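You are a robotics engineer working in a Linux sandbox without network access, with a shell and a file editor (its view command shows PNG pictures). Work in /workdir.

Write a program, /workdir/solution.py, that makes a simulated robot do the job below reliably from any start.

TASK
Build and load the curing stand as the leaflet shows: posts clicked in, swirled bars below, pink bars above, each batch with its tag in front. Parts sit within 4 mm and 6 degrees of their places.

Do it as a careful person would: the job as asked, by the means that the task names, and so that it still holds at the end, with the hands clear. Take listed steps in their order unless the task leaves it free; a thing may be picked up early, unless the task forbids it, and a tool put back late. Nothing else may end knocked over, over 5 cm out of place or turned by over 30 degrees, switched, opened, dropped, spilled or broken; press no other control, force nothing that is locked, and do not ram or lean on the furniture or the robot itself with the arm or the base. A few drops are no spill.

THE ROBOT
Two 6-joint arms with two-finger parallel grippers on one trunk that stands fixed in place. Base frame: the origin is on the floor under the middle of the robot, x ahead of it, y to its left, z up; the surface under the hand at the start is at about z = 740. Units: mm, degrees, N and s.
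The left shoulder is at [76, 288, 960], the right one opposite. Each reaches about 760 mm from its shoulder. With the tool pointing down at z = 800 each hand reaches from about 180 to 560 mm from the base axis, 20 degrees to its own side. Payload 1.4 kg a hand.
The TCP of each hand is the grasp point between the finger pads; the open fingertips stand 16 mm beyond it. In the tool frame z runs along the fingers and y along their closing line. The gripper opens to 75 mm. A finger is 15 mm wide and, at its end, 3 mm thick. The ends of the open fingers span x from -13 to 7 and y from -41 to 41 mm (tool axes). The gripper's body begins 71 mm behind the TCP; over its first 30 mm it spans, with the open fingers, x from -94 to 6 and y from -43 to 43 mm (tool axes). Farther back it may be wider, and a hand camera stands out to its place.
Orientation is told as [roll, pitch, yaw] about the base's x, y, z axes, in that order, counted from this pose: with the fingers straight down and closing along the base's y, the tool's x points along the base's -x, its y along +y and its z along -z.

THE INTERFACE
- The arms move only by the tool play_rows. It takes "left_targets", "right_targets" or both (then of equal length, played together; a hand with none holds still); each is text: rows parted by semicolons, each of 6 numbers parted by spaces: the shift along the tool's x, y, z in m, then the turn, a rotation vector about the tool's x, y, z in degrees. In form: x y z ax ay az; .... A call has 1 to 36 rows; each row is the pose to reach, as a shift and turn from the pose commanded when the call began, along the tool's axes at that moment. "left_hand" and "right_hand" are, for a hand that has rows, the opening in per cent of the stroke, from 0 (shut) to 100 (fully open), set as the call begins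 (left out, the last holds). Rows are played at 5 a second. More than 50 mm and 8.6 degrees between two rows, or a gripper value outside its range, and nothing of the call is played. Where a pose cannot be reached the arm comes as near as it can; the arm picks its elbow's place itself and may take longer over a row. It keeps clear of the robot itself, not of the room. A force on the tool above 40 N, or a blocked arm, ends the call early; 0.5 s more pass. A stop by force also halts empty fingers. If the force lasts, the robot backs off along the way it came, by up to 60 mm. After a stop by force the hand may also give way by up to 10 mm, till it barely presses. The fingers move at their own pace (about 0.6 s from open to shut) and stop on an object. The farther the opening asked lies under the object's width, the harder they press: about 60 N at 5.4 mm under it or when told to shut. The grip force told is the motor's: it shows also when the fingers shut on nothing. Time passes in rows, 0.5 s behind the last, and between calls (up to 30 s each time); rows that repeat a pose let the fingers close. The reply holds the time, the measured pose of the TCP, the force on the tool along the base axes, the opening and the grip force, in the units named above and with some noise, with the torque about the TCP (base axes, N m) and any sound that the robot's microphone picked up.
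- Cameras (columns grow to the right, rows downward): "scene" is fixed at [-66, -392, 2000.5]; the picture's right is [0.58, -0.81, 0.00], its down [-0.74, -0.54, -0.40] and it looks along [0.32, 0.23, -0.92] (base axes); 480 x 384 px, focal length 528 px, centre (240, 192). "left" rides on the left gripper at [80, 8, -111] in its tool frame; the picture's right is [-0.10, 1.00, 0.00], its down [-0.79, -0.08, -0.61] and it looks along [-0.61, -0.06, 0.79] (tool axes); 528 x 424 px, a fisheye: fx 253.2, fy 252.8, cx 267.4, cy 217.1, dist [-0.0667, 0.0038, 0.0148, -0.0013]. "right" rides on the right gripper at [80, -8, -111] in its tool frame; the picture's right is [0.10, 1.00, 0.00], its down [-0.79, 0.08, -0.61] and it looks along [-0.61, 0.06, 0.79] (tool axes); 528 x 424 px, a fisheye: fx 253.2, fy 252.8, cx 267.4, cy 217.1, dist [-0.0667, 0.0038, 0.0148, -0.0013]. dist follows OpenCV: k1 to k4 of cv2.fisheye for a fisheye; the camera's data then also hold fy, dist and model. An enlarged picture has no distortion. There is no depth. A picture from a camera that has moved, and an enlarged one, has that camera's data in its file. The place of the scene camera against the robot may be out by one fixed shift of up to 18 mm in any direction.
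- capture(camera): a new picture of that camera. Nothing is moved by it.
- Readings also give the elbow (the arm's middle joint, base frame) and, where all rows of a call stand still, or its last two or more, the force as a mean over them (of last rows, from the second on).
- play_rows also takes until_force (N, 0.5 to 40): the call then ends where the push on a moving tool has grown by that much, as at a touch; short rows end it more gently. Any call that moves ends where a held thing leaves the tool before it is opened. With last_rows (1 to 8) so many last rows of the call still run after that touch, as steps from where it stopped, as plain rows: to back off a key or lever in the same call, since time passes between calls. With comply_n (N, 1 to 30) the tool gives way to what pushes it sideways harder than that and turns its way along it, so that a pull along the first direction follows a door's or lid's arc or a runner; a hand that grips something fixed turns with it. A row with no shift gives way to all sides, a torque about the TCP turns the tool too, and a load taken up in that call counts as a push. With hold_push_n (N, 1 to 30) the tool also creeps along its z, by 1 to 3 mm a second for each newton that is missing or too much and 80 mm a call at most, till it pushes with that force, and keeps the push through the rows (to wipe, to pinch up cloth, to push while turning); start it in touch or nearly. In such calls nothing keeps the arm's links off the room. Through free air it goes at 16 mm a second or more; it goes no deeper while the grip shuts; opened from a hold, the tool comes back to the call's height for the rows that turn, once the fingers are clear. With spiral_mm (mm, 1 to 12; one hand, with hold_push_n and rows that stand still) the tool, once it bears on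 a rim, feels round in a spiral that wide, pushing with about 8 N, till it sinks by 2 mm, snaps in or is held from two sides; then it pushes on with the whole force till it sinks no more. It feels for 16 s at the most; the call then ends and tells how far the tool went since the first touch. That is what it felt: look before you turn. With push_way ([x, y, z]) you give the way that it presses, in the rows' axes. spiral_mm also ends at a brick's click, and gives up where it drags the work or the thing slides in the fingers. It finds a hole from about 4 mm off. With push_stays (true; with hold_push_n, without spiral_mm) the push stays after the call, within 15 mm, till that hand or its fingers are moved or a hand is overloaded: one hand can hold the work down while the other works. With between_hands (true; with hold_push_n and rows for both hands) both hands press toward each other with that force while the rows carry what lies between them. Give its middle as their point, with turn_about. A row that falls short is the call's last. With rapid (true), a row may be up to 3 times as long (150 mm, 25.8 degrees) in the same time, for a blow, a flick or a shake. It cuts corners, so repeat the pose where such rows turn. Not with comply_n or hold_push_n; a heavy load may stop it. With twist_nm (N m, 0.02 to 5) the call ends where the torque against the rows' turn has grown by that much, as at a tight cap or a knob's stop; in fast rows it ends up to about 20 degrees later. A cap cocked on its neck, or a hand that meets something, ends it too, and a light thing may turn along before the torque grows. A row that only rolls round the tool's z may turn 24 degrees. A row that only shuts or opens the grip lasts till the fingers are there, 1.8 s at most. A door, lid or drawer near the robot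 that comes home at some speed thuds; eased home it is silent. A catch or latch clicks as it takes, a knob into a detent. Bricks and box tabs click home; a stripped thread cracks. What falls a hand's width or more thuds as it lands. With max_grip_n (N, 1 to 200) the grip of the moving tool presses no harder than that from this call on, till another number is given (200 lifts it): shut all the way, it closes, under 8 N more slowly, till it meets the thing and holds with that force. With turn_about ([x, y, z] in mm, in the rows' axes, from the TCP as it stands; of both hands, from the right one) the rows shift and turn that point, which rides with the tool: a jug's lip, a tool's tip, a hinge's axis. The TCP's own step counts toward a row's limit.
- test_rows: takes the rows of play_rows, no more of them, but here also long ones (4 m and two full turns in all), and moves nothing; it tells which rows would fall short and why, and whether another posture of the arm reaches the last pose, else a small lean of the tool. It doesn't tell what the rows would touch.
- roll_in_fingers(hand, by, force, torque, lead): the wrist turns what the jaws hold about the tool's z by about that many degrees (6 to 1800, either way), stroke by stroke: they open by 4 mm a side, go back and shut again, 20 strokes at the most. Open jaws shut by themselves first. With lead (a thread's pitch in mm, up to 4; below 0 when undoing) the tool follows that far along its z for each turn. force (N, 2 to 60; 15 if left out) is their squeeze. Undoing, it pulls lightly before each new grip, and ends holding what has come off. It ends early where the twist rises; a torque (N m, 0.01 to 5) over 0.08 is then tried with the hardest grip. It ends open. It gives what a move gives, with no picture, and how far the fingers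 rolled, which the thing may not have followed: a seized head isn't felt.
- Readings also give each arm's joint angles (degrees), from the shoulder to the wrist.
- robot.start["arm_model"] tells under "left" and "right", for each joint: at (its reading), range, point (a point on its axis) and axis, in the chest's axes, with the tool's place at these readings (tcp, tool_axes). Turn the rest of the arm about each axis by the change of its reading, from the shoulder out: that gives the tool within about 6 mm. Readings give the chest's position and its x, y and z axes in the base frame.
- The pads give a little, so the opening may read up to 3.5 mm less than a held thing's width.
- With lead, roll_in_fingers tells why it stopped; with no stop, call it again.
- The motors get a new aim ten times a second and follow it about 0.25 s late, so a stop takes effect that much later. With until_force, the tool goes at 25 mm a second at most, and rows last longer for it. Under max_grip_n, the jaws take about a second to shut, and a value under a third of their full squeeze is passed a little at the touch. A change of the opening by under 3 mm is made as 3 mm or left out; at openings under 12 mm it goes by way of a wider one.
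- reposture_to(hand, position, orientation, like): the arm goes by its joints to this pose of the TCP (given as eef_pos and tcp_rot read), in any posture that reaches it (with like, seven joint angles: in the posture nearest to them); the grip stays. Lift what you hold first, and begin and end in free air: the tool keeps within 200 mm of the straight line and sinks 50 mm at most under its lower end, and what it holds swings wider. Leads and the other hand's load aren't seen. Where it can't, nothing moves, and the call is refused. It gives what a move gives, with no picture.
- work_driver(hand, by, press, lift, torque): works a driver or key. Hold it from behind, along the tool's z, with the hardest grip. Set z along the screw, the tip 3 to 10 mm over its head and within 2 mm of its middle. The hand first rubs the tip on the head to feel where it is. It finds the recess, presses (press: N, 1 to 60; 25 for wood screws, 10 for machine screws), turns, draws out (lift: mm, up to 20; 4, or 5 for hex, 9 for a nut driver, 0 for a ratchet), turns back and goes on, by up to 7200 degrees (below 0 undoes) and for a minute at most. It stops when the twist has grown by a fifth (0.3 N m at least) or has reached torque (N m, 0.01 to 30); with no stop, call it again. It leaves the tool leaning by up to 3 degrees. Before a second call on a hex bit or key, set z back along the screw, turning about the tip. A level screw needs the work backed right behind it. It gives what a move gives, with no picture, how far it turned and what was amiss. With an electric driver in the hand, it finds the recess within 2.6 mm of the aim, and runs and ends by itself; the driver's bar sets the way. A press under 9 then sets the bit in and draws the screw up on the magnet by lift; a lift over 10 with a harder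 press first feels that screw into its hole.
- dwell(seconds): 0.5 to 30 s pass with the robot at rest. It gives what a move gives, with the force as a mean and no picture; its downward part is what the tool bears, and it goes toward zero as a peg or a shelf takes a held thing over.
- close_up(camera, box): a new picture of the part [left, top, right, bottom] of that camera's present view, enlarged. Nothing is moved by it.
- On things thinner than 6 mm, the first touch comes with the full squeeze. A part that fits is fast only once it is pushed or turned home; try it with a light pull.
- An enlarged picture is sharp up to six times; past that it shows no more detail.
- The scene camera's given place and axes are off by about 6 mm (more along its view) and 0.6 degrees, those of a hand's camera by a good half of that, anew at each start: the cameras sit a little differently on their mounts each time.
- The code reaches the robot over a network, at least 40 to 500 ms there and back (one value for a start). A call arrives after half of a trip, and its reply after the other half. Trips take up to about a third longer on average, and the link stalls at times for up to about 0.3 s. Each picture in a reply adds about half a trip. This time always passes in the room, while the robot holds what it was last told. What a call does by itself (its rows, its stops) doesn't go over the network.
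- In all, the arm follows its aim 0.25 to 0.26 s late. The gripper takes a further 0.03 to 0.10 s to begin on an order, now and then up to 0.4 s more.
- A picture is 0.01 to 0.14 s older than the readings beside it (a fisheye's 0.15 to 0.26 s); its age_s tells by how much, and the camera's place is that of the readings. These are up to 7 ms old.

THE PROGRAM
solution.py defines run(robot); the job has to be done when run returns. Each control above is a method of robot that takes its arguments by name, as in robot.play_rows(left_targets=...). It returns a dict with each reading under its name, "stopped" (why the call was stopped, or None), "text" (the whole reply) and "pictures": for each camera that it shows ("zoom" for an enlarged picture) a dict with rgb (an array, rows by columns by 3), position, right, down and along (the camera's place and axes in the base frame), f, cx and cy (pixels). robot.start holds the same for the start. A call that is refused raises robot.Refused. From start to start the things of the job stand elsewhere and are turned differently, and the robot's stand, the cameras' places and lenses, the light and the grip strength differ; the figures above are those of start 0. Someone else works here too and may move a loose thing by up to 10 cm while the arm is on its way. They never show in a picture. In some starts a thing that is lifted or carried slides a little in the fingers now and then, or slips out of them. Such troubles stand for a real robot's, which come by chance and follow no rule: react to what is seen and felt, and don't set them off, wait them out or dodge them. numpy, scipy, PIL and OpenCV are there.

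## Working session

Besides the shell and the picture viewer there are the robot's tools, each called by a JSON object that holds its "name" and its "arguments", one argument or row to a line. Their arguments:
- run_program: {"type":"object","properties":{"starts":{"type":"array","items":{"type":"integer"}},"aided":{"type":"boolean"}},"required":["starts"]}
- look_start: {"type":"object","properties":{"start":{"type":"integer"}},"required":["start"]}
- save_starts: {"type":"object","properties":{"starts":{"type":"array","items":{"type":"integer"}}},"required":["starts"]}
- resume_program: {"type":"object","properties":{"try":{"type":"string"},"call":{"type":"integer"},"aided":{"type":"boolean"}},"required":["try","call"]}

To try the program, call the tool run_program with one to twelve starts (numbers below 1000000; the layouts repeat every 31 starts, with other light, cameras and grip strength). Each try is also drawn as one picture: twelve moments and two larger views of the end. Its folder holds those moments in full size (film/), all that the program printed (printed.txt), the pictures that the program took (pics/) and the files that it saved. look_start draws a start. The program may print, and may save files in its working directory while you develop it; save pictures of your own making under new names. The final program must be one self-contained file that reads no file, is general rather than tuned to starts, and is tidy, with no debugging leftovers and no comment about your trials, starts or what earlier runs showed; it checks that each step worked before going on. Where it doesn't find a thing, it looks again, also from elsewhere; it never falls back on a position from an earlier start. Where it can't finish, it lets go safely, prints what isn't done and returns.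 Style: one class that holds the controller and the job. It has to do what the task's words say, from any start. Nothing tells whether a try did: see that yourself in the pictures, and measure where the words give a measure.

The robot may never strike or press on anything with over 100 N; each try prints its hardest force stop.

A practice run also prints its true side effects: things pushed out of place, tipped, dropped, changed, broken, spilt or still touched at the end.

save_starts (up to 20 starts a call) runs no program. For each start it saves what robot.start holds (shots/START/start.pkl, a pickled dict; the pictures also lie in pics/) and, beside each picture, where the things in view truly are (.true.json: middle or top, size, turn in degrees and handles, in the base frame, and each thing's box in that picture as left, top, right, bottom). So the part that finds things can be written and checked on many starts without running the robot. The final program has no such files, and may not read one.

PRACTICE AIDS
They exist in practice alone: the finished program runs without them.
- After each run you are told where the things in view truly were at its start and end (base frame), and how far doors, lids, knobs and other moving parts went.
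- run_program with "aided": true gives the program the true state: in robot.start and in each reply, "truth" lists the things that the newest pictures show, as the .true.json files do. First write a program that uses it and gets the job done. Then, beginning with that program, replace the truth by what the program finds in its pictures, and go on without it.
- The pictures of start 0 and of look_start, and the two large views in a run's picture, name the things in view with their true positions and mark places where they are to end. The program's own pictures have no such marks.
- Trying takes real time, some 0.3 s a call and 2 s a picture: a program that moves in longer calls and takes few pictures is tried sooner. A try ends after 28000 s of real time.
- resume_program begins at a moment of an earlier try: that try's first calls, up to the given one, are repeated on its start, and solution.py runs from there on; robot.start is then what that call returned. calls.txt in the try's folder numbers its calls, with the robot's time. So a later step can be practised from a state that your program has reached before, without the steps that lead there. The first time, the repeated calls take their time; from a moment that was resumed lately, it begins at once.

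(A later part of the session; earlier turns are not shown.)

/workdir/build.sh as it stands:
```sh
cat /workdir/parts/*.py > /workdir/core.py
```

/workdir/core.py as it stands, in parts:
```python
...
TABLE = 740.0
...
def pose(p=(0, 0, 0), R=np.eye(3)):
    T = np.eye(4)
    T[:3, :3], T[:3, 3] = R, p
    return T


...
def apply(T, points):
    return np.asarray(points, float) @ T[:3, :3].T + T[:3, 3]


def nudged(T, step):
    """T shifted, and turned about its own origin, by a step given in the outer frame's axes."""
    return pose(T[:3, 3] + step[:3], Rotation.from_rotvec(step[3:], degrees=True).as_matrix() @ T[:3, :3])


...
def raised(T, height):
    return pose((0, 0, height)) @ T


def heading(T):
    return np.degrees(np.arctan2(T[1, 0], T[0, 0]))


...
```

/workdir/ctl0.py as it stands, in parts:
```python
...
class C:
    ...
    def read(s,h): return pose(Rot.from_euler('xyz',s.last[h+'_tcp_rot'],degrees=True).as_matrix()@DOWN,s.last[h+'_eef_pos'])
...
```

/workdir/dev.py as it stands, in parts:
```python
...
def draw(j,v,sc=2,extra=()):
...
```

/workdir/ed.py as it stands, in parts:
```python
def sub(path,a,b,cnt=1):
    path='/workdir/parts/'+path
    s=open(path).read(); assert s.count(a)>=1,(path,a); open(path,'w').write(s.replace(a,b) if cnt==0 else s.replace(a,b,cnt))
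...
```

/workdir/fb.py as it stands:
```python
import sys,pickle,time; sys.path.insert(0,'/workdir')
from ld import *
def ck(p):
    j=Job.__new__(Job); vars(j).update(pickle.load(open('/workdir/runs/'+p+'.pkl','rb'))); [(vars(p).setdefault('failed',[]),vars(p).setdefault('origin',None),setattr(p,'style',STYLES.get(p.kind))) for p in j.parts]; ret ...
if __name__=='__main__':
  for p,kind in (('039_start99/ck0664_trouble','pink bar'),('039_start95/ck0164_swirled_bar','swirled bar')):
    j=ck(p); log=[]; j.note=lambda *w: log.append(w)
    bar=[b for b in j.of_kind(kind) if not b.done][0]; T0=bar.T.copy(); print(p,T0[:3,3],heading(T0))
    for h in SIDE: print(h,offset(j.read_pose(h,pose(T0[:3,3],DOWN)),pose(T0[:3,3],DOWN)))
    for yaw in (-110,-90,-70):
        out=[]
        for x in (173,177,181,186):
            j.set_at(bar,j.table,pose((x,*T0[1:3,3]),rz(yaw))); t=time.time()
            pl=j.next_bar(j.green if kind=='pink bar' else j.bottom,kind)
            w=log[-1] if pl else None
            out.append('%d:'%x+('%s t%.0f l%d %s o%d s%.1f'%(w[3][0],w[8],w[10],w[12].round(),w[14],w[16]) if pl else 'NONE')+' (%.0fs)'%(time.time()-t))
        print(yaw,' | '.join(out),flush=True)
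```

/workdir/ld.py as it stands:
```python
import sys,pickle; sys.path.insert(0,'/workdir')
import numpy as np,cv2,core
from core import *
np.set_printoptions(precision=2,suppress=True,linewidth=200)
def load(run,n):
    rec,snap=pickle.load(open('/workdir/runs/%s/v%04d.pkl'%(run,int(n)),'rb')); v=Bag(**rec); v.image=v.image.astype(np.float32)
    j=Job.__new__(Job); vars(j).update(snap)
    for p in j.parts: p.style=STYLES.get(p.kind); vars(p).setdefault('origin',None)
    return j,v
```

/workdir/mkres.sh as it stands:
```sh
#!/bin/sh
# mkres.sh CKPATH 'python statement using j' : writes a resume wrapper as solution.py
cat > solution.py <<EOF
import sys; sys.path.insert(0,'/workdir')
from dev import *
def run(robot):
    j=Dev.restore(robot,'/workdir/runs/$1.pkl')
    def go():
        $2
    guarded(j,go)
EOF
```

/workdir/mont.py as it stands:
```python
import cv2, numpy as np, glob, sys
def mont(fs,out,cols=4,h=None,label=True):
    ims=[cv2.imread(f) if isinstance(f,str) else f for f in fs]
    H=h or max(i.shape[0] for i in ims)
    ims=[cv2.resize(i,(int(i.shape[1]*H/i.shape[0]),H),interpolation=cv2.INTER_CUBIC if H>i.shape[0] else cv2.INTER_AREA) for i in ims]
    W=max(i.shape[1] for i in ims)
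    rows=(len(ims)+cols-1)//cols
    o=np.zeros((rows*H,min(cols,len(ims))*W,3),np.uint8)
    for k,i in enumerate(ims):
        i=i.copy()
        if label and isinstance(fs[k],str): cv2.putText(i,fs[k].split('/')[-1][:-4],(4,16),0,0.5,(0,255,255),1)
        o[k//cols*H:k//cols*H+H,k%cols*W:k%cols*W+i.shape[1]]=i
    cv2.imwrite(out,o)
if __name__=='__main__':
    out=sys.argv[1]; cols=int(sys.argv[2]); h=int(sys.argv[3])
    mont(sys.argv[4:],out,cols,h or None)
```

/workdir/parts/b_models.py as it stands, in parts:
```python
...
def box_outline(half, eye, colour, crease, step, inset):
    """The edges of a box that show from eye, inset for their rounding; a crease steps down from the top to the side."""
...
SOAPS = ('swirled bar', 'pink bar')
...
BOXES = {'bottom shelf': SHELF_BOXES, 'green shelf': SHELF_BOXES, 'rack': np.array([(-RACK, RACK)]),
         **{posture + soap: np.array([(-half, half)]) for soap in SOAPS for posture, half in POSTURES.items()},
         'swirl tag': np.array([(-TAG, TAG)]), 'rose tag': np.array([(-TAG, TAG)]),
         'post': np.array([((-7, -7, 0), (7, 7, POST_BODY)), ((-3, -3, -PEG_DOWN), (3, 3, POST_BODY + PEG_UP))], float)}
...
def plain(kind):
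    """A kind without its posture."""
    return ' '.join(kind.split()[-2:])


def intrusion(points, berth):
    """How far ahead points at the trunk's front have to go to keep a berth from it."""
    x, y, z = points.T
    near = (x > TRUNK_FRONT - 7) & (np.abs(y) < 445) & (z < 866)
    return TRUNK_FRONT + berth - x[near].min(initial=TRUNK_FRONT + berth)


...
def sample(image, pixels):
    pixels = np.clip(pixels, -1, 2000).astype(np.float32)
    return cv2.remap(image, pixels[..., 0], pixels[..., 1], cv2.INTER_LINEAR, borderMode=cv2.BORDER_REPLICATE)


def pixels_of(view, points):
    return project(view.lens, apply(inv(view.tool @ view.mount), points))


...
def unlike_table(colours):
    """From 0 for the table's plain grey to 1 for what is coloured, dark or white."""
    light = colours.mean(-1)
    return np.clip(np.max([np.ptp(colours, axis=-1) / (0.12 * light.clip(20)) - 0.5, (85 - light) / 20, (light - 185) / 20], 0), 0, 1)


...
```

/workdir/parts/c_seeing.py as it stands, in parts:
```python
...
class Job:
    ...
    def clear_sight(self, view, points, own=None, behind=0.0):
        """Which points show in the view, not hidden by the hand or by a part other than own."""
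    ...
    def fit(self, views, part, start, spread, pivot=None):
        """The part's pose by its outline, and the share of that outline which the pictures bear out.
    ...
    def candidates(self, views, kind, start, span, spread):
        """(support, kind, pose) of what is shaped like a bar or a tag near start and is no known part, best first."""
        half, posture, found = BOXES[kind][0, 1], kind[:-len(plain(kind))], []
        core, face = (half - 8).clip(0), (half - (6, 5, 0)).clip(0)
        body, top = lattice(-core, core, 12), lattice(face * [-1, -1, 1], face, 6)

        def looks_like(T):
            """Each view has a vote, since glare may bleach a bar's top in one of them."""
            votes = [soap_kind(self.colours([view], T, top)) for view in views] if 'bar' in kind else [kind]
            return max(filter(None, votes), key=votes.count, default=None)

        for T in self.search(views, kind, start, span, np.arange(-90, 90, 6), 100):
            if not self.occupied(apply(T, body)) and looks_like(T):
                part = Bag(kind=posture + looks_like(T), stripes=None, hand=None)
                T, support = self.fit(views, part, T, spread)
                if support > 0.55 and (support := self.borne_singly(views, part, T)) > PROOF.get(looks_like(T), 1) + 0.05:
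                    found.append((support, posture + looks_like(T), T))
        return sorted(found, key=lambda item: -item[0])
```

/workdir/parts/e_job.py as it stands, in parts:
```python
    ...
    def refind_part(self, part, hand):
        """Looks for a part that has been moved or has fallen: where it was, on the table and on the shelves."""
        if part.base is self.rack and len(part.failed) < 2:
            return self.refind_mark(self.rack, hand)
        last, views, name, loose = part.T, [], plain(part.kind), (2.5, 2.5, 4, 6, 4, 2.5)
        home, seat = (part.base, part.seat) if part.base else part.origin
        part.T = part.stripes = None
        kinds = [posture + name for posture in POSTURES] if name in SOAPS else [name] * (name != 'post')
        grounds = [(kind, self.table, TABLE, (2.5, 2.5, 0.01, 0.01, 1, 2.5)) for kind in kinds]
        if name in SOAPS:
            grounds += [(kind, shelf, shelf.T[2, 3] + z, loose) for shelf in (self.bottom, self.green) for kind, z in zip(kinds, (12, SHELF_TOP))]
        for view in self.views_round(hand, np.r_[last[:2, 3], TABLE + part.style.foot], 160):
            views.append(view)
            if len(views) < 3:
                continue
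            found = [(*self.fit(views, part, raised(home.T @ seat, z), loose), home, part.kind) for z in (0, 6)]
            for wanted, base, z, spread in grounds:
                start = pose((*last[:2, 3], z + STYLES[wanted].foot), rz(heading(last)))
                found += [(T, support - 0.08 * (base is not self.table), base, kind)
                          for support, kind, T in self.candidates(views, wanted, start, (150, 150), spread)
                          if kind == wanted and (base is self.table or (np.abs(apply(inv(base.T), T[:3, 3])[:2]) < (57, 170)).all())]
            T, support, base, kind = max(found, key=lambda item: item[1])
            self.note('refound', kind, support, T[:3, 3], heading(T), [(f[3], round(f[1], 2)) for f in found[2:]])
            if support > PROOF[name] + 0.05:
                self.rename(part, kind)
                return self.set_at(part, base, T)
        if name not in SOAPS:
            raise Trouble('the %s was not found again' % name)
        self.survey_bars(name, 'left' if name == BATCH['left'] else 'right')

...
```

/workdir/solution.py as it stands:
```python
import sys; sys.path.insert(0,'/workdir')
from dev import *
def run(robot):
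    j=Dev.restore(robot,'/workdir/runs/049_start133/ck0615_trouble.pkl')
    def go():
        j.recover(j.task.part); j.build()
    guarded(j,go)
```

View /workdir/runs/052_start133/film.png

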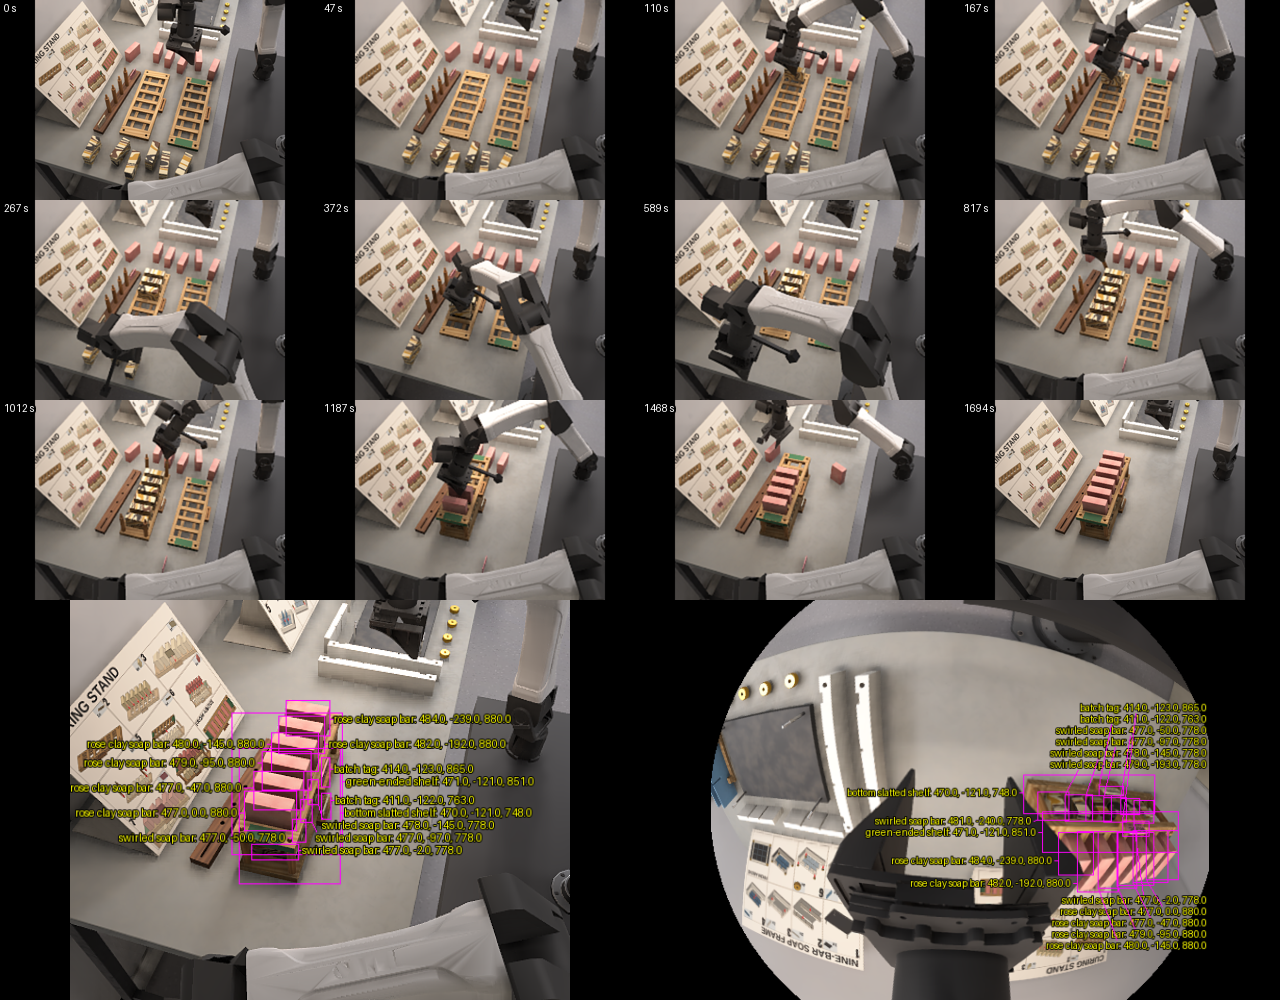

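```bash
cd /workdir && sh mkres.sh 051_start139/ck0726_trouble "j.recover(j.task.part); j.build()"; grep -E "TROUBLE|STOP|GIVEUP|refound" runs/042_start16/log.txt runs/044_start45/log.txt runs/051_start139/log.txt | cut -c1-200
```

```text
runs/042_start16/log.txt:296 566 STOP None ['heard: snap'] 14.80
runs/042_start16/log.txt:342 647 STOP None ['heard: snap'] 14.80
runs/042_start16/log.txt:373 707 STOP None ['heard: snap'] 14.80
runs/042_start16/log.txt:407 774 STOP None ['heard: snap'] 14.80
runs/042_start16/log.txt:536 1036 STOP stopped in row 8 (right hand): the held thing left the tool; the commanded pose is now the measured one [] 0.00
runs/042_start16/log.txt:536 1036 TROUBLE the pink bar slipped out
runs/042_start16/log.txt:543 1057 refound pink bar 0 None
runs/042_start16/log.txt:545 1071 refound pink bar 0 None
runs/042_start16/log.txt:547 1087 refound pink bar 0 None
runs/042_start16/log.txt:672 1326 TROUBLE no arm reaches
runs/042_start16/log.txt:674 1334 TROUBLE no arm reaches
runs/042_start16/log.txt:676 1342 TROUBLE no arm reaches
runs/042_start16/log.txt:678 1350 TROUBLE no arm reaches
runs/042_start16/log.txt:680 1358 TROUBLE no arm reaches
runs/042_start16/log.txt:682 1365 TROUBLE no arm reaches
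runs/042_start16/log.txt:684 1372 TROUBLE no arm reaches
runs/042_start16/log.txt:684 1372 GIVEUP no arm reaches
runs/044_start45/log.txt:41 106 STOP stopped in row 14 (left hand): the held thing left the tool; the commanded pose is now the measured one [] 4.00
runs/044_start45/log.txt:41 106 TROUBLE the swirled bar slipped out
runs/044_start45/log.txt:48 124 refound swirled bar 0.31 [-101.9 91.7 -97.9 7.3 5.8 25.2]
runs/044_start45/log.txt:50 137 refound swirled bar 0.34 [-98.5 92.3 -99.5 4.3 2.67 26.0]
runs/044_start45/log.txt:52 151 refound swirled bar 0.26 [-101.0 90.8 -95.3 8.1 5.8 23.8]
runs/044_start45/log.txt:70 198 GIVEUP a swirled bar was not found
runs/051_start139/log.txt:553 844 STOP None ['heard: snap'] 14.70
runs/051_start139/log.txt:593 920 STOP None ['heard: snap'] 14.70
runs/051_start139/log.txt:650 1019 STOP stopped in row 5 (right hand): the arm was blocked; the commanded pose is now the measured one ['heard: snap'] 14.70
runs/051_start139/log.txt:685 1082 STOP None ['heard: snap'] 14.70
runs/051_start139/log.txt:726 1164 STOP stopped in row 14 (right hand): the held thing left the tool; the commanded pose is now the measured one [] 0.00
runs/051_start139/log.txt:726 1164 TROUBLE the pink bar slipped out
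runs/051_start139/log.txt:734 1190 refound pink bar 0.03 [2.78 -0.22 -120.9 -2.79 -10.7 1.52]
runs/051_start139/log.txt:736 1201 refound pink bar 0.03 [3.0 0.96 -116.8 -2.07 -12.9 1.00]
runs/051_start139/log.txt:738 1212 refound pink bar 0.04 [2.87 5.4 -122.3 5.3 -8.7 -0.37]
runs/051_start139/log.txt:756 1264 GIVEUP a pink bar was not found
```

{"name": "resume_program", "arguments": {
  "try": "051_start139",
  "call": 726
}}

```text
start 139: the program ran to its end; ended at 1923 s after 304 calls; force stops 0; side effects: none; picture: runs/053_start139/film.png
truly, at the start (base frame, mm): bottom slatted shelf middle [465.0, -70.0, 748.0], turned -90.0 degrees; green-ended shelf middle [290.0, -80.0, 748.0], turned -87.0 degrees; swirled soap bar middle [250.0, 159.0, 770.0], turned -80.0 degrees; swirled soap bar middle [324.0, 173.0, 770.0], turned -91.0 degrees; swirled soap bar middle [384.0, 195.0, 770.0], turned -71.0 degrees; swirled soap bar middle [449.0, 178.0, 770.0], turned -90.0 degrees; swirled soap bar middle [496.0, 163.0, 770.0], turned -87.0 degrees; swirled soap bar middle [582.0, 179.0, 770.0], turned -99.0 degrees; batch tag middle [598.0, 71.0, 764.0], turned -95.0 degrees; rose clay soap bar middle [245.0, -365.0, 770.0], turned -76.0 degrees; rose clay soap bar middle [317.0, -366.0, 770.0], turned -93.0 degrees; rose clay soap bar middle [389.0, -329.0, 770.0], turned -91.0 degrees; rose clay soap bar middle [437.0, -311.0, 770.0], turned -89.0 degrees; rose clay soap bar middle [506.0, -364.0, 770.0], turned -102.0 degrees; rose clay soap bar middle [598.0, -344.0, 770.0], turned -87.0 degrees; batch tag middle [576.0, -198.0, 764.0], turned -95.0 degrees
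truly, at the end (base frame, mm): bottom slatted shelf middle [464.0, -70.0, 748.0], turned -90.0 degrees; green-ended shelf middle [465.0, -69.0, 851.0], turned -90.0 degrees; swirled soap bar middle [472.0, -191.0, 778.0], turned 180.0 degrees; swirled soap bar middle [473.0, -143.0, 778.0], turned 180.0 degrees; swirled soap bar middle [474.0, -93.0, 778.0], turned -179.0 degrees; swirled soap bar middle [472.0, -47.0, 778.0], turned 0.0 degrees; swirled soap bar middle [473.0, 2.0, 778.0], turned -1.0 degrees; swirled soap bar middle [473.0, 50.0, 778.0], turned -1.0 degrees; batch tag middle [408.0, -69.0, 763.0], turned -90.0 degrees; rose clay soap bar middle [475.0, -189.0, 880.0], turned 0.0 degrees; rose clay soap bar middle [473.0, 52.0, 880.0], turned 1.0 degrees; rose clay soap bar middle [474.0, 3.0, 880.0], turned -180.0 degrees; rose clay soap bar middle [474.0, -44.0, 880.0], turned 180.0 degrees; rose clay soap bar middle [474.0, -93.0, 880.0], turned -179.0 degrees; rose clay soap bar middle [474.0, -140.0, 880.0], turned 1.0 degrees; batch tag middle [408.0, -70.0, 865.0], turned -91.0 degrees
```

```bash
cd /workdir && grep -E "plan|refound|TROUBLE|STOP|closed|set down|result|drawn|BLOCKED" runs/053_start139/log.txt | cut -c1-180; sh mkres.sh 044_start45/ck0041_trouble "j.recover(j.task.part); j.fill('swirled bar', lambda: j.next_bar(j.bottom, 'swirled bar'))"
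```

```text
734 1190 refound flat pink bar 0.97 [197.5 -376.5 754.0] -80.25 [('flat pink bar', np.float64(0.97)), ('flat pink bar', np.float64(0.97)), ('flat pink bar', np.float64(0.97)), ('fl
734 1190 plan pink bar 18 right turn 180 0 tilt 35.00 lean 0 at [0.00 0.00 13.0] open 52 spare 8 [12.0 13.6] J3 135.01
741 1226 closed 27.80 28.00
780 1282 result pink bar [-0.56 1.32 -0.15 -0.21 -0.44 0.35] 0.97
780 1282 plan pink bar 14 right turn 180 0 tilt 20.00 lean 0 at [0.00 0.00 13.0] open 38 spare 8 [4.9 5.6] J3 113.19
787 1301 closed 27.80 29.40
810 1340 result pink bar [-0.07 0.55 -0.02 -0.21 -0.33 0.14] 0.97
810 1340 plan pink bar 15 right turn 180 0 tilt 20.00 lean 0 at [0.00 0.00 13.0] open 52 spare 8 [12.0 19.4] J3 100.43
819 1363 closed 27.80 29.30
836 1394 result pink bar [-0.51 0.88 -0.07 -0.22 -0.51 0.40] 0.94
836 1394 plan pink bar 17 right turn 0 0 tilt 10.00 lean 0 at [0.00 0.00 13.0] open 52 spare 8 [11.9 20.0] J3 77.84
842 1414 closed 27.80 29.40
859 1442 result pink bar [-1.29 0.50 -0.25 -0.27 -0.20 -0.08] 1.00
859 1442 plan pink bar 16 right turn 0 0 tilt 10.00 lean 7 at [0.00 0.00 13.0] open 52 spare 8 [9.4 20.0] J3 49.11
865 1460 closed 27.80 29.50
889 1496 result pink bar [0.74 1.06 -0.11 -0.48 -0.36 0.49] 1.00
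889 1496 plan flat pink bar 13 right turn 0 0 tilt 0.00 lean -17 at [20.0 0.00 8.0] open 73 spare 0.50 [3.7 1.17] J3 136.51
892 1535 plan flat pink bar 13 right turn 0 0 tilt -10.00 lean -17 at [20.0 0.00 8.0] open 73 spare 0.50 [3.2 0.71] J3 131.08
898 1576 closed 64.00 27.20
899 1580 drawn 30 62.10
901 1586 TROUBLE the fingers have no good hold of the flat pink bar
908 1609 refound flat pink bar 0.97 [226.8 -377.1 754.0] -78.71 [('flat pink bar', np.float64(0.97)), ('flat pink bar', np.float64(0.97)), ('flat pink bar', np.float64(0.97)), ('fl
908 1609 plan flat pink bar 13 right turn 180 0 tilt 0.00 lean 17 at [0.00 0.00 8.0] open 73 spare 0.50 [3.7 1.36] J3 141.31
920 1664 closed 64.00 29.40
921 1669 drawn 30 62.70
923 1674 TROUBLE the fingers have no good hold of the flat pink bar
931 1702 refound flat pink bar 0.94 [253.1 -377.8 754.0] -79.45 [('flat pink bar', np.float64(0.94)), ('flat pink bar', np.float64(0.93)), ('flat pink bar', np.float64(0.93)), ('fl
931 1702 plan flat pink bar 13 right turn 0 0 tilt 50.00 lean 0 at [-21.5 0.00 8.0] open 75 spare 5 [7.5 9.4] J3 155.12
941 1741 closed 59.80 29.30
947 1760 set down [-3.9 1.51 2.26 0.38 1.12 -0.01] [-1.00 1.50 5.2]
950 1765 result tall pink bar [0.20 0.92 1.66 0.35 0.33 -0.40] 0.98
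950 1765 plan tall pink bar 13 right turn 0 0 tilt -35.00 lean 0 at [10.0 0.00 24.0] open 52 spare 5 [12.0 20.0] J3 128.22
958 1784 closed 27.80 30.00
965 1805 set down [1.59 -1.82 1.31 -0.71 -0.59 -0.03] [-1.40 2.50 6.1]
968 1813 result pink bar [0.86 0.91 0.12 -0.02 -0.17 -0.30] 0.90
968 1813 plan pink bar 13 right turn 0 0 tilt 10.00 lean 0 at [0.00 0.00 13.0] open 52 spare 8 [12.0 20.0] J3 122.68
973 1828 closed 27.80 29.50
986 1851 result pink bar [0.69 0.22 -0.00 -0.24 0.12 -0.07] 0.99
986 1851 plan rose tag 20 right turn 0 0 tilt 15.00 lean 6 at [0.00 0.00 13.0] open 74 spare 2.50 [10.5 16.2] J3 59.03
993 1870 closed 50.60 12.70
1028 1915 result rose tag [0.37 -0.82 0.47 0.15 0.35 -0.36] 1.00
```

{"name": "resume_program", "arguments": {
  "try": "044_start45",
  "call": 41
}}

```text
start 45: the program ran to its end; ended at 632 s after 90 calls; force stops 0; side effects: none; picture: runs/054_start45/film.png
truly, at the start (base frame, mm): bottom slatted shelf middle [416.0, 87.0, 748.0], turned -88.0 degrees; green-ended shelf middle [244.0, 87.0, 748.0], turned -86.0 degrees; swirled soap bar middle [192.0, 326.0, 770.0], turned -73.0 degrees; swirled soap bar middle [276.0, 326.0, 770.0], turned -97.0 degrees; swirled soap bar middle [339.0, 369.0, 770.0], turned -85.0 degrees; swirled soap bar middle [405.0, 330.0, 770.0], turned -91.0 degrees; swirled soap bar middle [450.0, 331.0, 770.0], turned -89.0 degrees; swirled soap bar middle [563.0, 356.0, 770.0], turned -79.0 degrees; batch tag middle [550.0, 218.0, 764.0], turned -92.0 degrees; rose clay soap bar middle [200.0, -209.0, 770.0], turned -97.0 degrees; rose clay soap bar middle [257.0, -175.0, 770.0], turned -102.0 degrees; rose clay soap bar middle [326.0, -174.0, 770.0], turned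 -77.0 degrees; rose clay soap bar middle [390.0, -196.0, 770.0], turned -99.0 degrees; rose clay soap bar middle [459.0, -191.0, 770.0], turned -93.0 degrees; rose clay soap bar middle [580.0, -174.0, 770.0], turned -125.0 degrees; batch tag middle [541.0, -52.0, 764.0], turned -92.0 degrees
truly, at the end (base frame, mm): bottom slatted shelf middle [416.0, 87.0, 748.0], turned -88.0 degrees; green-ended shelf middle [244.0, 87.0, 748.0], turned -86.0 degrees; swirled soap bar middle [192.0, 326.0, 770.0], turned -73.0 degrees; swirled soap bar middle [315.0, 286.0, 764.0], turned -110.0 degrees; swirled soap bar middle [339.0, 370.0, 770.0], turned -85.0 degrees; swirled soap bar middle [405.0, 330.0, 770.0], turned -91.0 degrees; swirled soap bar middle [450.0, 331.0, 770.0], turned -89.0 degrees; swirled soap bar middle [563.0, 356.0, 770.0], turned -79.0 degrees; batch tag middle [550.0, 218.0, 764.0], turned -92.0 degrees; rose clay soap bar middle [200.0, -209.0, 770.0], turned -97.0 degrees; rose clay soap bar middle [257.0, -175.0, 770.0], turned -102.0 degrees; rose clay soap bar middle [326.0, -174.0, 770.0], turned -77.0 degrees; rose clay soap bar middle [390.0, -196.0, 770.0], turned -99.0 degrees; rose clay soap bar middle [459.0, -191.0, 770.0], turned -93.0 degrees; rose clay soap bar middle [580.0, -174.0, 770.0], turned -125.0 degrees; batch tag middle [541.0, -52.0, 764.0], turned -92.0 degrees
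core.Trouble: the swirled bar is not where it was
```

```bash
cd /workdir && grep -E "plan|refound|TROUBLE|STOP|closed|set down|result|drawn|BLOCKED|follow|bar " runs/054_start45/log.txt | cut -c1-220 | head -40; ls runs/054_start45/o*.jpg | head -12
```

```text
48 128 refound swirled bar 0.80 [338.3 286.1 770.0] 71.26 [('swirled bar', np.float64(0.8)), ('flat swirled bar', np.float64(0.68))]
48 128 plan swirled bar 7 left turn 0 0 tilt 20.00 lean 0 at [0.00 0.00 13.0] open 52 spare 8 [12.0 17.9] J3 129.12
51 165 follow swirled bar 7 [-2.52 2.22 -0.00 0.06 -0.04 1.03] 0.58
51 165 follow swirled bar 7 [-1.28 4.1 -2.76 0.61 -0.68 2.76] 0.69
51 165 TROUBLE the swirled bar is not where it was
59 190 refound swirled bar 0.75 [337.4 286.2 766.1] 73.76 [('flat swirled bar', np.float64(0.72)), ('flat swirled bar', np.float64(0.71)), ('flat swirled bar', np.float64(0.71)), ('flat swirled bar', np.float64(0.69)), (
59 190 plan swirled bar 7 left turn 0 0 tilt 28.00 lean 0 at [0.00 0.00 13.0] open 52 spare 8 [9.4 18.6] J3 137.95
62 224 follow swirled bar 7 [0.05 -1.03 0.15 0.03 -0.04 -0.14] 0.57
62 224 follow swirled bar 7 [-0.22 -2.11 1.04 0.07 -0.47 -0.92] 0.54
62 224 TROUBLE the swirled bar is not where it was
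70 250 refound swirled bar 0.78 [340.6 287.0 757.2] 75.89 [('flat swirled bar', np.float64(0.73)), ('flat swirled bar', np.float64(0.72)), ('flat swirled bar', np.float64(0.71)), ('flat swirled bar', np.float64(0.7)), ('
70 250 plan swirled bar 7 left turn 0 0 tilt 35.00 lean 0 at [0.00 0.00 13.0] open 52 spare 8 [9.6 14.1] J3 136.53
73 284 follow swirled bar 7 [0.31 1.73 0.02 0.11 -0.02 -0.95] 0.47
73 284 follow swirled bar 7 [-2.72 3.9 -2.28 0.84 0.19 -7.0] 0.35
73 284 TROUBLE the swirled bar is not where it was
81 312 refound swirled bar 0.75 [343.8 285.9 756.3] 75.92 [('flat swirled bar', np.float64(0.71)), ('flat swirled bar', np.float64(0.71)), ('flat swirled bar', np.float64(0.7)), ('flat swirled bar', np.float64(0.7)), ('f
81 312 plan swirled bar 7 left turn 0 0 tilt 20.00 lean 7 at [0.00 0.00 13.0] open 52 spare 8 [7.1 14.3] J3 135.66
84 347 follow swirled bar 7 [0.93 -2.51 -0.33 0.47 -0.06 -2.72] 0.46
84 347 follow swirled bar 7 [-1.29 9.8 -0.43 2.58 -0.90 -6.8] 0.41
84 347 TROUBLE the swirled bar is not where it was
92 374 refound swirled bar 0.75 [344.0 286.2 754.8] 74.63 [('flat swirled bar', np.float64(0.71)), ('flat swirled bar', np.float64(0.71)), ('flat swirled bar', np.float64(0.7)), ('flat swirled bar', np.float64(0.69)), ('
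92 374 plan swirled bar 7 left turn 0 0 tilt 28.00 lean 7 at [0.00 0.00 13.0] open 52 spare 8 [7.9 12.8] J3 134.53
95 408 follow swirled bar 7 [1.12 1.13 -0.19 0.14 -0.02 -0.77] 0.44
95 408 follow swirled bar 7 [-3.2 4.9 -3.3 0.98 -0.18 -7.3] 0.34
95 408 TROUBLE the swirled bar is not where it was
103 434 refound swirled bar 0.76 [344.2 286.0 755.2] 75.01 [('flat swirled bar', np.float64(0.71)), ('flat swirled bar', np.float64(0.7)), ('flat swirled bar', np.float64(0.7)), ('flat swirled bar', np.float64(0.69)), ('
103 434 plan swirled bar 7 left turn 0 0 tilt 35.00 lean 7 at [0.00 0.00 13.0] open 52 spare 8 [7.6 12.1] J3 134.94
106 468 follow swirled bar 7 [0.70 -0.66 -0.01 0.47 -0.09 -2.68] 0.31
106 468 follow swirled bar 7 [-1.77 2.95 -2.35 0.73 -0.86 -8.6] 0.28
106 468 TROUBLE the swirled bar is not where it was
114 496 refound swirled bar 0.78 [344.3 286.0 755.8] 74.60 [('flat swirled bar', np.float64(0.73)), ('flat swirled bar', np.float64(0.7)), ('flat swirled bar', np.float64(0.7)), ('flat swirled bar', np.float64(0.69)), ('
114 496 plan swirled bar 7 left turn 0 0 tilt 20.00 lean -7 at [0.00 0.00 13.0] open 52 spare 8 [6.0 8.2] J3 149.34
117 532 follow swirled bar 7 [-0.15 0.73 -0.86 0.06 -0.01 -0.30] 0.53
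117 532 follow swirled bar 7 [0.49 2.06 -3.0 -0.07 0.48 -0.05] 0.63
117 532 TROUBLE the swirled bar is not where it was
125 559 refound swirled bar 0.75 [341.3 285.7 764.0] 73.70 [('flat swirled bar', np.float64(0.72)), ('flat swirled bar', np.float64(0.7)), ('flat swirled bar', np.float64(0.69)), ('flat swirled bar', np.float64(0.69)), (
127 590 refound swirled bar 0.78 [342.8 288.4 752.7] 73.91 [('flat swirled bar', np.float64(0.7)), ('flat swirled bar', np.float64(0.69)), ('flat swirled bar', np.float64(0.68)), ('swirled bar', np.float64(0.68)), ('flat
127 590 plan swirled bar 7 left turn 0 0 tilt 28.00 lean -7 at [0.00 0.00 13.0] open 52 spare 8 [8.0 7.4] J3 143.88
131 632 follow swirled bar 7 [-0.43 -1.76 -0.71 -0.04 -0.01 -0.10] 0.51
131 632 follow swirled bar 7 [-1.14 1.77 -0.71 0.34 0.26 3.8] 0.54
runs/054_start45/o0044.jpg
runs/054_start45/o0046.jpg
runs/054_start45/o0048.jpg
runs/054_start45/o0051.jpg
runs/054_start45/o0055.jpg
runs/054_start45/o0057.jpg
runs/054_start45/o0059.jpg
runs/054_start45/o0062.jpg
runs/054_start45/o0066.jpg
runs/054_start45/o0068.jpg
runs/054_start45/o0070.jpg
runs/054_start45/o0073.jpg
```

```bash
cd /workdir && python3 mont.py v/m.jpg 2 560 runs/054_start45/o0044.jpg runs/054_start45/o0046.jpg runs/054_start45/o0048.jpg runs/054_start45/o0051.jpg
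```

```text
(no output)
```

View /workdir/v/m.jpg

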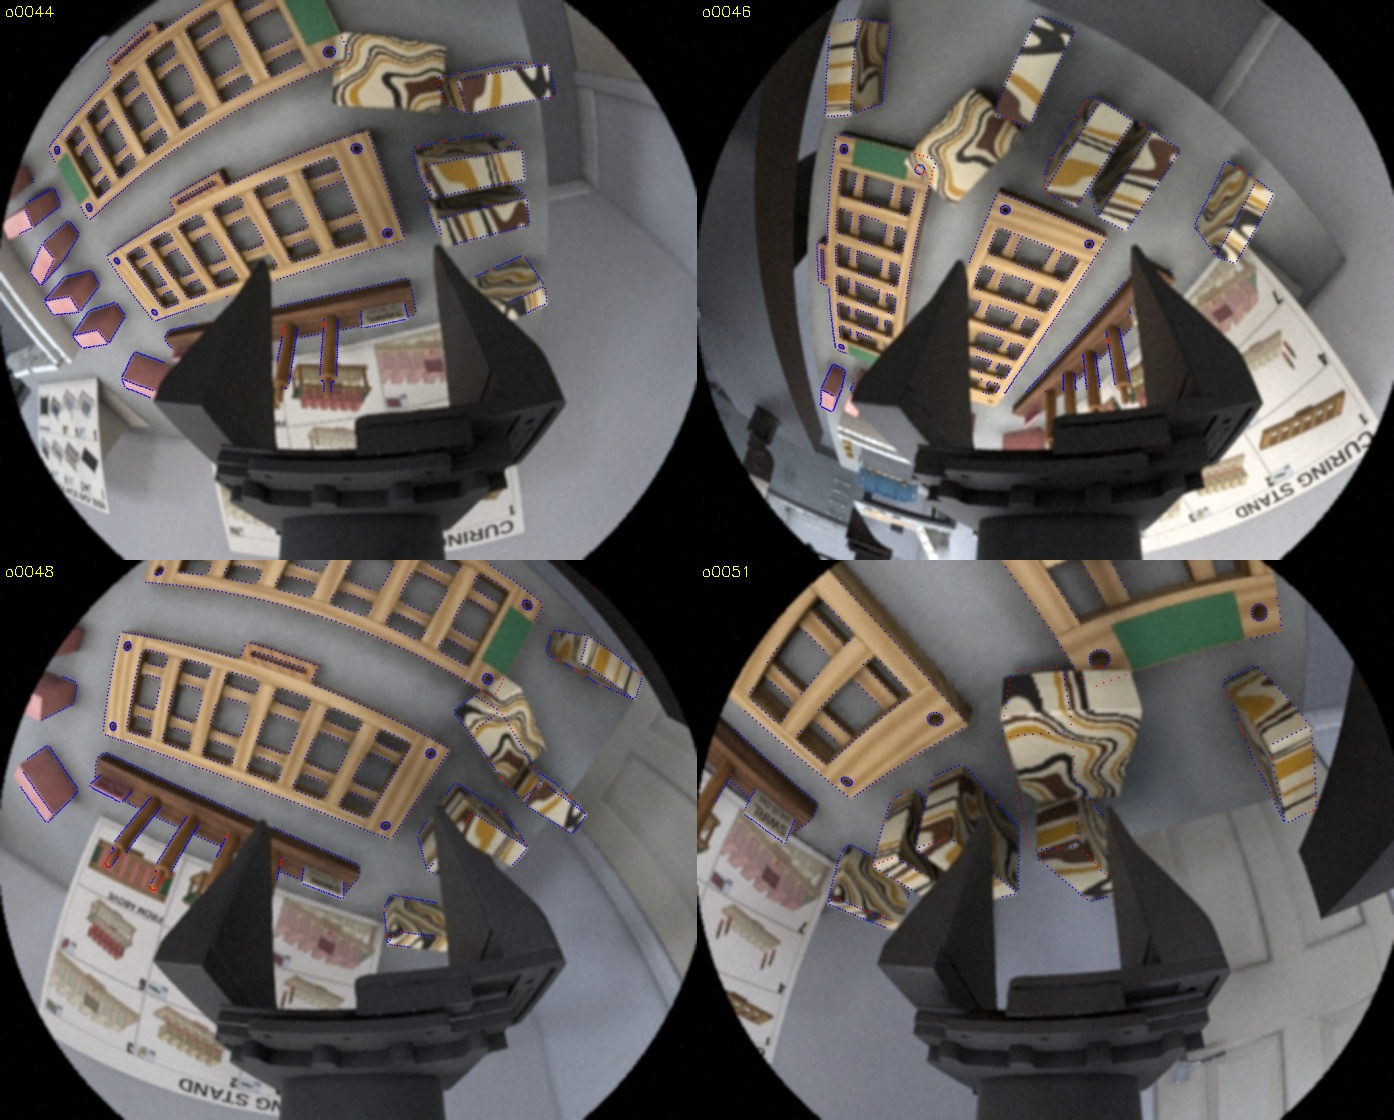

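```bash
cd /workdir && cat > tsp.py <<'EOF'
from fb import *
import glob
def spill(self, views, kind, T):
    odd=[]
    for view in views:
        eye=(view.tool@view.mount)[:3,3]
        rim=apply(T,box_outline(BOXES[kind][0,1]+4,apply(inv(T),eye),ANY,None,3,0)[:,:3])
        ground=eye+(rim-eye)*((TABLE-eye[2])/(rim[:,2]-eye[2]))[:,None]
        odd.append(unlike_table(sample(view.image,pixels_of(view,ground)[None])[0])[self.clear_sight(view,ground)])
    odd=np.concatenate(odd)
    return odd.sum()/(len(odd)+10),len(odd)
for a in sys.argv[1:]:
    run,n=a.split(':'); n=int(n); j=ck('%s/ck%04d_trouble'%(run,n)); part=j.task.part; last=part.T
    vs=[k for k in sorted(int(f[-8:-4]) for f in glob.glob('runs/%s/v0*.pkl'%run)) if k>n][:3]
    views=[load(run,k)[1] for k in vs]; j=load(run,vs[2])[0]; part=j.parts[part.number]; part.T=None; name=plain(part.kind)
    print(run,vs,last[:3,3])
    for kind,z,spread in ((name,0,(2.5,2.5,.01,.01,1,2.5)),('flat '+name,0,(2.5,2.5,.01,.01,1,2.5)),('flat '+name,9,(3,3,5,8,8,3)),('tall '+name,0,(2.5,2.5,.01,.01,1,2.5))):
        t=time.time(); c=j.candidates(views,kind,pose((*last[:2,3],TABLE+z+STYLES[kind].foot),rz(heading(last))),(150,150),spread)
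        print(' ',kind,z,'%.0fs'%(time.time()-t),len(c))
        for s,k,T in c[:4]: print('     %.2f'%s,k,T[:3,3],'%.0f'%heading(T),'tilt',np.degrees(T[2,:2]),'spill %.2f %d'%spill(j,views,k,T))
EOF
python3 tsp.py 044_start45:41 042_start16:536 049_start133:186 051_start139:726
```

```text
044_start45 [44, 46, 48] [392.87 230.94 870.82]
  swirled bar 0 2s 1
     0.77 swirled bar [338.43 285.95 770.  ] 71 tilt [0.56 0.01] spill 0.65 195
  flat swirled bar 0 0s 0
  flat swirled bar 9 6s 8
     0.95 flat swirled bar [446.42  89.55 744.88] 95 tilt [ 3.91 -8.76] spill 0.36 13
     0.88 flat swirled bar [324.19 289.03 758.49] 70 tilt [-13.99   3.92] spill 0.42 225
     0.88 flat swirled bar [255.9  159.39 747.8 ] 5 tilt [-2.96 -7.02] spill 0.40 81
     0.87 flat swirled bar [256.34 159.51 747.75] 5 tilt [-4.27 -6.82] spill 0.42 82
  tall swirled bar 0 2s 0
042_start16 [539, 541, 543] [ 488.38 -156.6   941.13]
  pink bar 0 2s 0
  flat pink bar 0 1s 0
  flat pink bar 9 1s 0
  tall pink bar 0 3s 0
049_start133 [190, 192, 194] [590.15 145.58 874.  ]
  swirled bar 0 4s 3
     0.88 swirled bar [602.42 170.   770.  ] -89 tilt [-0.36  0.  ] spill 0.07 280
     0.88 swirled bar [602.42 169.92 770.  ] -90 tilt [-0.32  0.  ] spill 0.07 280
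     0.87 swirled bar [602.42 170.1  770.  ] -89 tilt [-0.43  0.  ] spill 0.07 280
  flat swirled bar 0 3s 0
  flat swirled bar 9 5s 1
     0.75 flat swirled bar [468.49  -1.01 750.43] -178 tilt [ -0.98 -12.83] spill 0.06 2
  tall swirled bar 0 4s 0
051_start139 [730, 732, 734] [ 231.01 -377.19  895.84]
  pink bar 0 2s 0
  flat pink bar 0 2s 5
     0.97 flat pink bar [ 197.61 -376.58  754.  ] -80 tilt [-0.67 -0.  ] spill 0.29 298
     0.97 flat pink bar [ 197.58 -376.59  754.  ] -80 tilt [-0.59 -0.03] spill 0.29 298
     0.97 flat pink bar [ 197.6  -376.54  754.  ] -80 tilt [-0.72 -0.  ] spill 0.29 298
     0.97 flat pink bar [ 197.65 -376.57  754.  ] -80 tilt [-0.68 -0.  ] spill 0.29 298
  flat pink bar 9 2s 5
     0.99 flat pink bar [ 197.9  -376.68  755.57] -80 tilt [-0.74  3.87] spill 0.29 300
     0.99 flat pink bar [ 197.93 -376.64  755.56] -80 tilt [-0.85  3.96] spill 0.29 300
     0.99 flat pink bar [ 197.89 -376.6   755.52] -80 tilt [-0.85  3.9 ] spill 0.29 300
     0.99 flat pink bar [ 197.95 -376.64  755.52] -80 tilt [-0.78  3.99] spill 0.29 296
  tall pink bar 0 2s 0
```

```bash
cd /workdir && cat > tsp2.py <<'EOF'
from fb import *
import glob,dev
exec(open('tsp.py').read().split('for a in')[0])
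run,n='044_start45',41
j=ck('%s/ck%04d_trouble'%(run,n)); part=j.task.part
vs=[44,46,48]; views=[load(run,k)[1] for k in vs]; j=load(run,vs[2])[0]; part=j.parts[part.number]; part.T=None
b=Bag(kind='flat swirled bar',stripes=None,hand=None)
T0=pose((324,289,762),rz(70)); rng=np.random.default_rng(0); out=[]; t=time.time()
for i in range(40):
    T=nudged(T0,rng.standard_normal(6)*[6,6,3,10,10,4])
    T,s=j.fit(views,b,T,(3,3,3,5,5,3))
    out.append((s-0.5*spill(j,views,b.kind,T)[0],s,T))
print(time.time()-t)
for sc,s,T in sorted(out,key=lambda o:-o[0])[:14]: print('%.2f %.2f'%(sc,s),T[:3,3],'%.0f'%heading(T),np.degrees(T[2,:2]), 'low %.1f'%(T[2,3]-np.abs(T[2,:3])@BOXES[b.kind][0,1]-TABLE))
T=max(out,key=lambda o:o[0])[2]
cv2.imwrite('v/m.jpg',np.hstack([dev.draw(j,v,2,[(b,T)])[0:500,500:1056] for v in views]))
EOF
python3 tsp2.py; git -C /workdir status >/dev/null 2>&1; cat log.txt | head -1
```

```text
2.3724451065063477
0.76 0.94 [323.34 285.08 764.09] 70 [-15.43   1.37] low -1.3
0.76 0.93 [323.34 284.9  764.33] 70 [-14.52   1.21] low -0.4
0.76 0.93 [323.36 285.01 764.09] 70 [-14.96   1.2 ] low -0.9
0.76 0.93 [323.38 285.02 764.06] 70 [-14.86   1.16] low -0.8
0.75 0.92 [323.5  284.88 764.4 ] 70 [-15.3    0.31] low -0.3
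0.75 0.92 [323.47 284.95 764.06] 70 [-14.9    0.52] low -0.5
0.75 0.92 [323.44 284.89 764.08] 70 [-14.7    0.67] low -0.5
0.75 0.92 [323.46 285.02 764.06] 70 [-15.51   0.68] low -1.0
0.75 0.92 [323.42 285.03 763.99] 70 [-15.02   0.78] low -0.8
0.75 0.92 [323.34 284.97 764.31] 70 [-14.61   1.36] low -0.5
0.75 0.92 [323.49 285.07 764.03] 70 [-15.45   0.6 ] low -1.0
0.75 0.92 [323.55 284.87 764.23] 70 [-14.97   0.29] low -0.3
0.74 0.92 [323.35 285.2  763.79] 70 [-15.39   1.4 ] low -1.6
0.74 0.91 [323.56 284.84 764.35] 70 [-14.97   0.15] low -0.1
```

View /workdir/v/m.jpg

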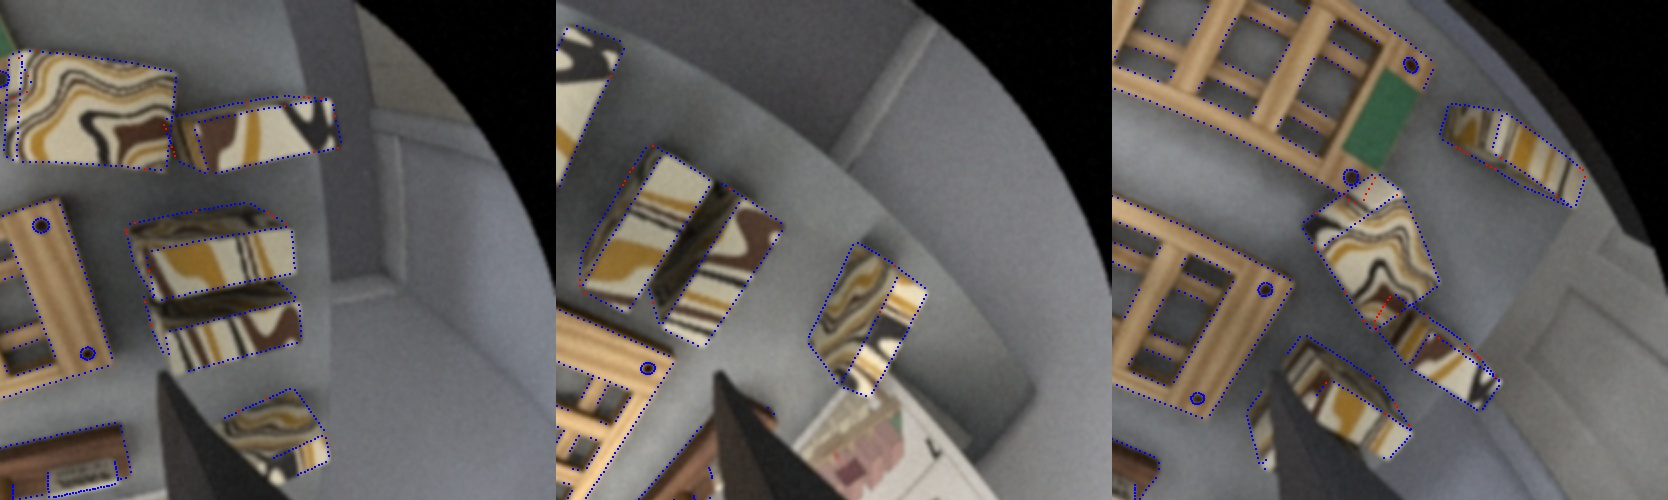

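```bash
cd /workdir && cat > e25.py <<'EOF'
from ed import *
sub(B,'''def intrusion(points, berth):''','''def sunk(kind, T):
    """How far the lowest corner of a bar or a tag at T would lie under the table's top."""
    return TABLE - T[2, 3] + np.abs(T[2, :3]) @ BOXES[kind][0, 1]


def intrusion(points, berth):''')
sub(C,'''                T, support = self.fit(views, part, T, spread)
                if support > 0.55 and''','''                T, support = self.fit(views, part, T, spread)
                if support > 0.55 and sunk(kind, T) > 3:
                    T, support = self.fit(views, part, raised(T, sunk(kind, T)), np.multiply(spread, 0.6))
                if support > 0.55 and sunk(kind, T) < 4 and''')
sub(E,'''        if name in SOAPS:
            grounds += [(kind, shelf,''','''        if name in SOAPS:
            grounds += [('flat ' + name, self.table, TABLE + 9, (3, 3, 5, 8, 8, 3))]        # propped on something
            grounds += [(kind, shelf,''')
sub(E,'''            T, support, base, kind = max(found, key=lambda item: item[1])
''','''            T, support, base, kind = max(found, key=lambda item: item[1] * (name == 'post' or sunk(item[3], item[0]) < 4))
''')
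EOF
cat ed.py | head -20; python3 e25.py && sh build.sh && python3 tflat.py 044_start45:41 042_start16:536 049_start133:186 049_start133:615 2>&1 | cut -c1-260; grep -E " bar pink|plan pink" runs/042_start16/log.txt | tail -8 | cut -c1-150; python3 mont.py v/m.jpg 3 420 runs/042_start16/o0539.jpg runs/042_start16/o0541.jpg runs/042_start16/o0543.jpg
```

```text
def sub(path,a,b,cnt=1):
    path='/workdir/parts/'+path
    s=open(path).read(); assert s.count(a)>=1,(path,a); open(path,'w').write(s.replace(a,b) if cnt==0 else s.replace(a,b,cnt))
def between(path,a,b,new):
    path='/workdir/parts/'+path
    s=open(path).read(); i=s.index(a); k=s.index(b,i) if b else len(s); open(path,'w').write(s[:i]+new+s[k:])
A,B,C,D,E,F='a_geometry.py b_models.py c_seeing.py d_moving.py e_job.py f_job.py'.split()
044_start45 [44, 46, 48, 50, 52]
   refound flat swirled bar 0.93 [323.34 285.04 764.21] 69.95 [('swirled bar', np.float64(0.77)), ('flat swirled bar', np.float64(0.93)), ('flat swirled bar', np.float64(0.79))]
   37s
   plan flat swirled bar 7 left turn 0 0 tilt 45.0 lean 0 at [-21.5   0.    8. ] open 75 spare 8 (np.float64(7.029275335114768), np.float64(13.076170538907046)) J3 132.6
   to [250.   416.75 781.5 ] q [-19.77  17.37 136.35  29.48  32.19  87.5 ] [ 54.27  47.32 104.75  70.05 -21.12  25.45] False 0s
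   plan tall swirled bar 7 left turn 180 0 tilt -35.0 lean 0 at [10.  0. 24.] open 52 spare 8 (np.float64(11.999999999999982), np.float64(17.48727944568236)) J3 99.09
   to [450.   416.75 770.  ] q [ 18.3   44.27 100.94  70.91  13.55 -16.68] [  36.08   47.76   94.41   50.09  -51.8  -102.73] False 0s
042_start16 [539, 541, 543, 545, 547]
Traceback (most recent call last):
  File "/workdir/tflat.py", line 10, in <module>
    print(run,vs); j.refind_part(part,j.task.hand); print('   %.0fs'%(time.time()-t))
                   ~~~~~~~~~~~~~^^^^^^^^^^^^^^^^^^
  File "/workdir/core.py", line 1284, in refind_part
    home, seat = (part.base, part.seat) if part.base else part.origin
    ^^^^^^^^^^
TypeError: cannot unpack non-iterable NoneType object
482 910 plan pink bar 14 left turn 0 0 tilt 28.00 lean 0 at [0.00 0.00 13.0] open 44 spare 8
506 958 plan pink bar 15 right turn 180 0 tilt 35.00 lean 0 at [0.00 0.00 13.0] open 44 spare 5
526 1008 plan pink bar 13 right turn 180 0 tilt 28.00 lean 0 at [0.00 0.00 13.0] open 44 spare 8
553 1115 bar pink bar 0.99 [204.9 -174.4] -67.52
553 1115 bar pink bar 0.89 [525.1 -192.7] -105.34
565 1143 bar pink bar 0.60 [653.3 61.8] 74.48
565 1143 plan pink bar 17 right turn 180 0 tilt 28.00 lean 0 at [0.00 0.00 13.0] open 44 spare 8
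594 1201 plan pink bar 18 right turn 180 0 tilt 35.00 lean 14 at [0.00 0.00 13.0] open 48 spare 8
```

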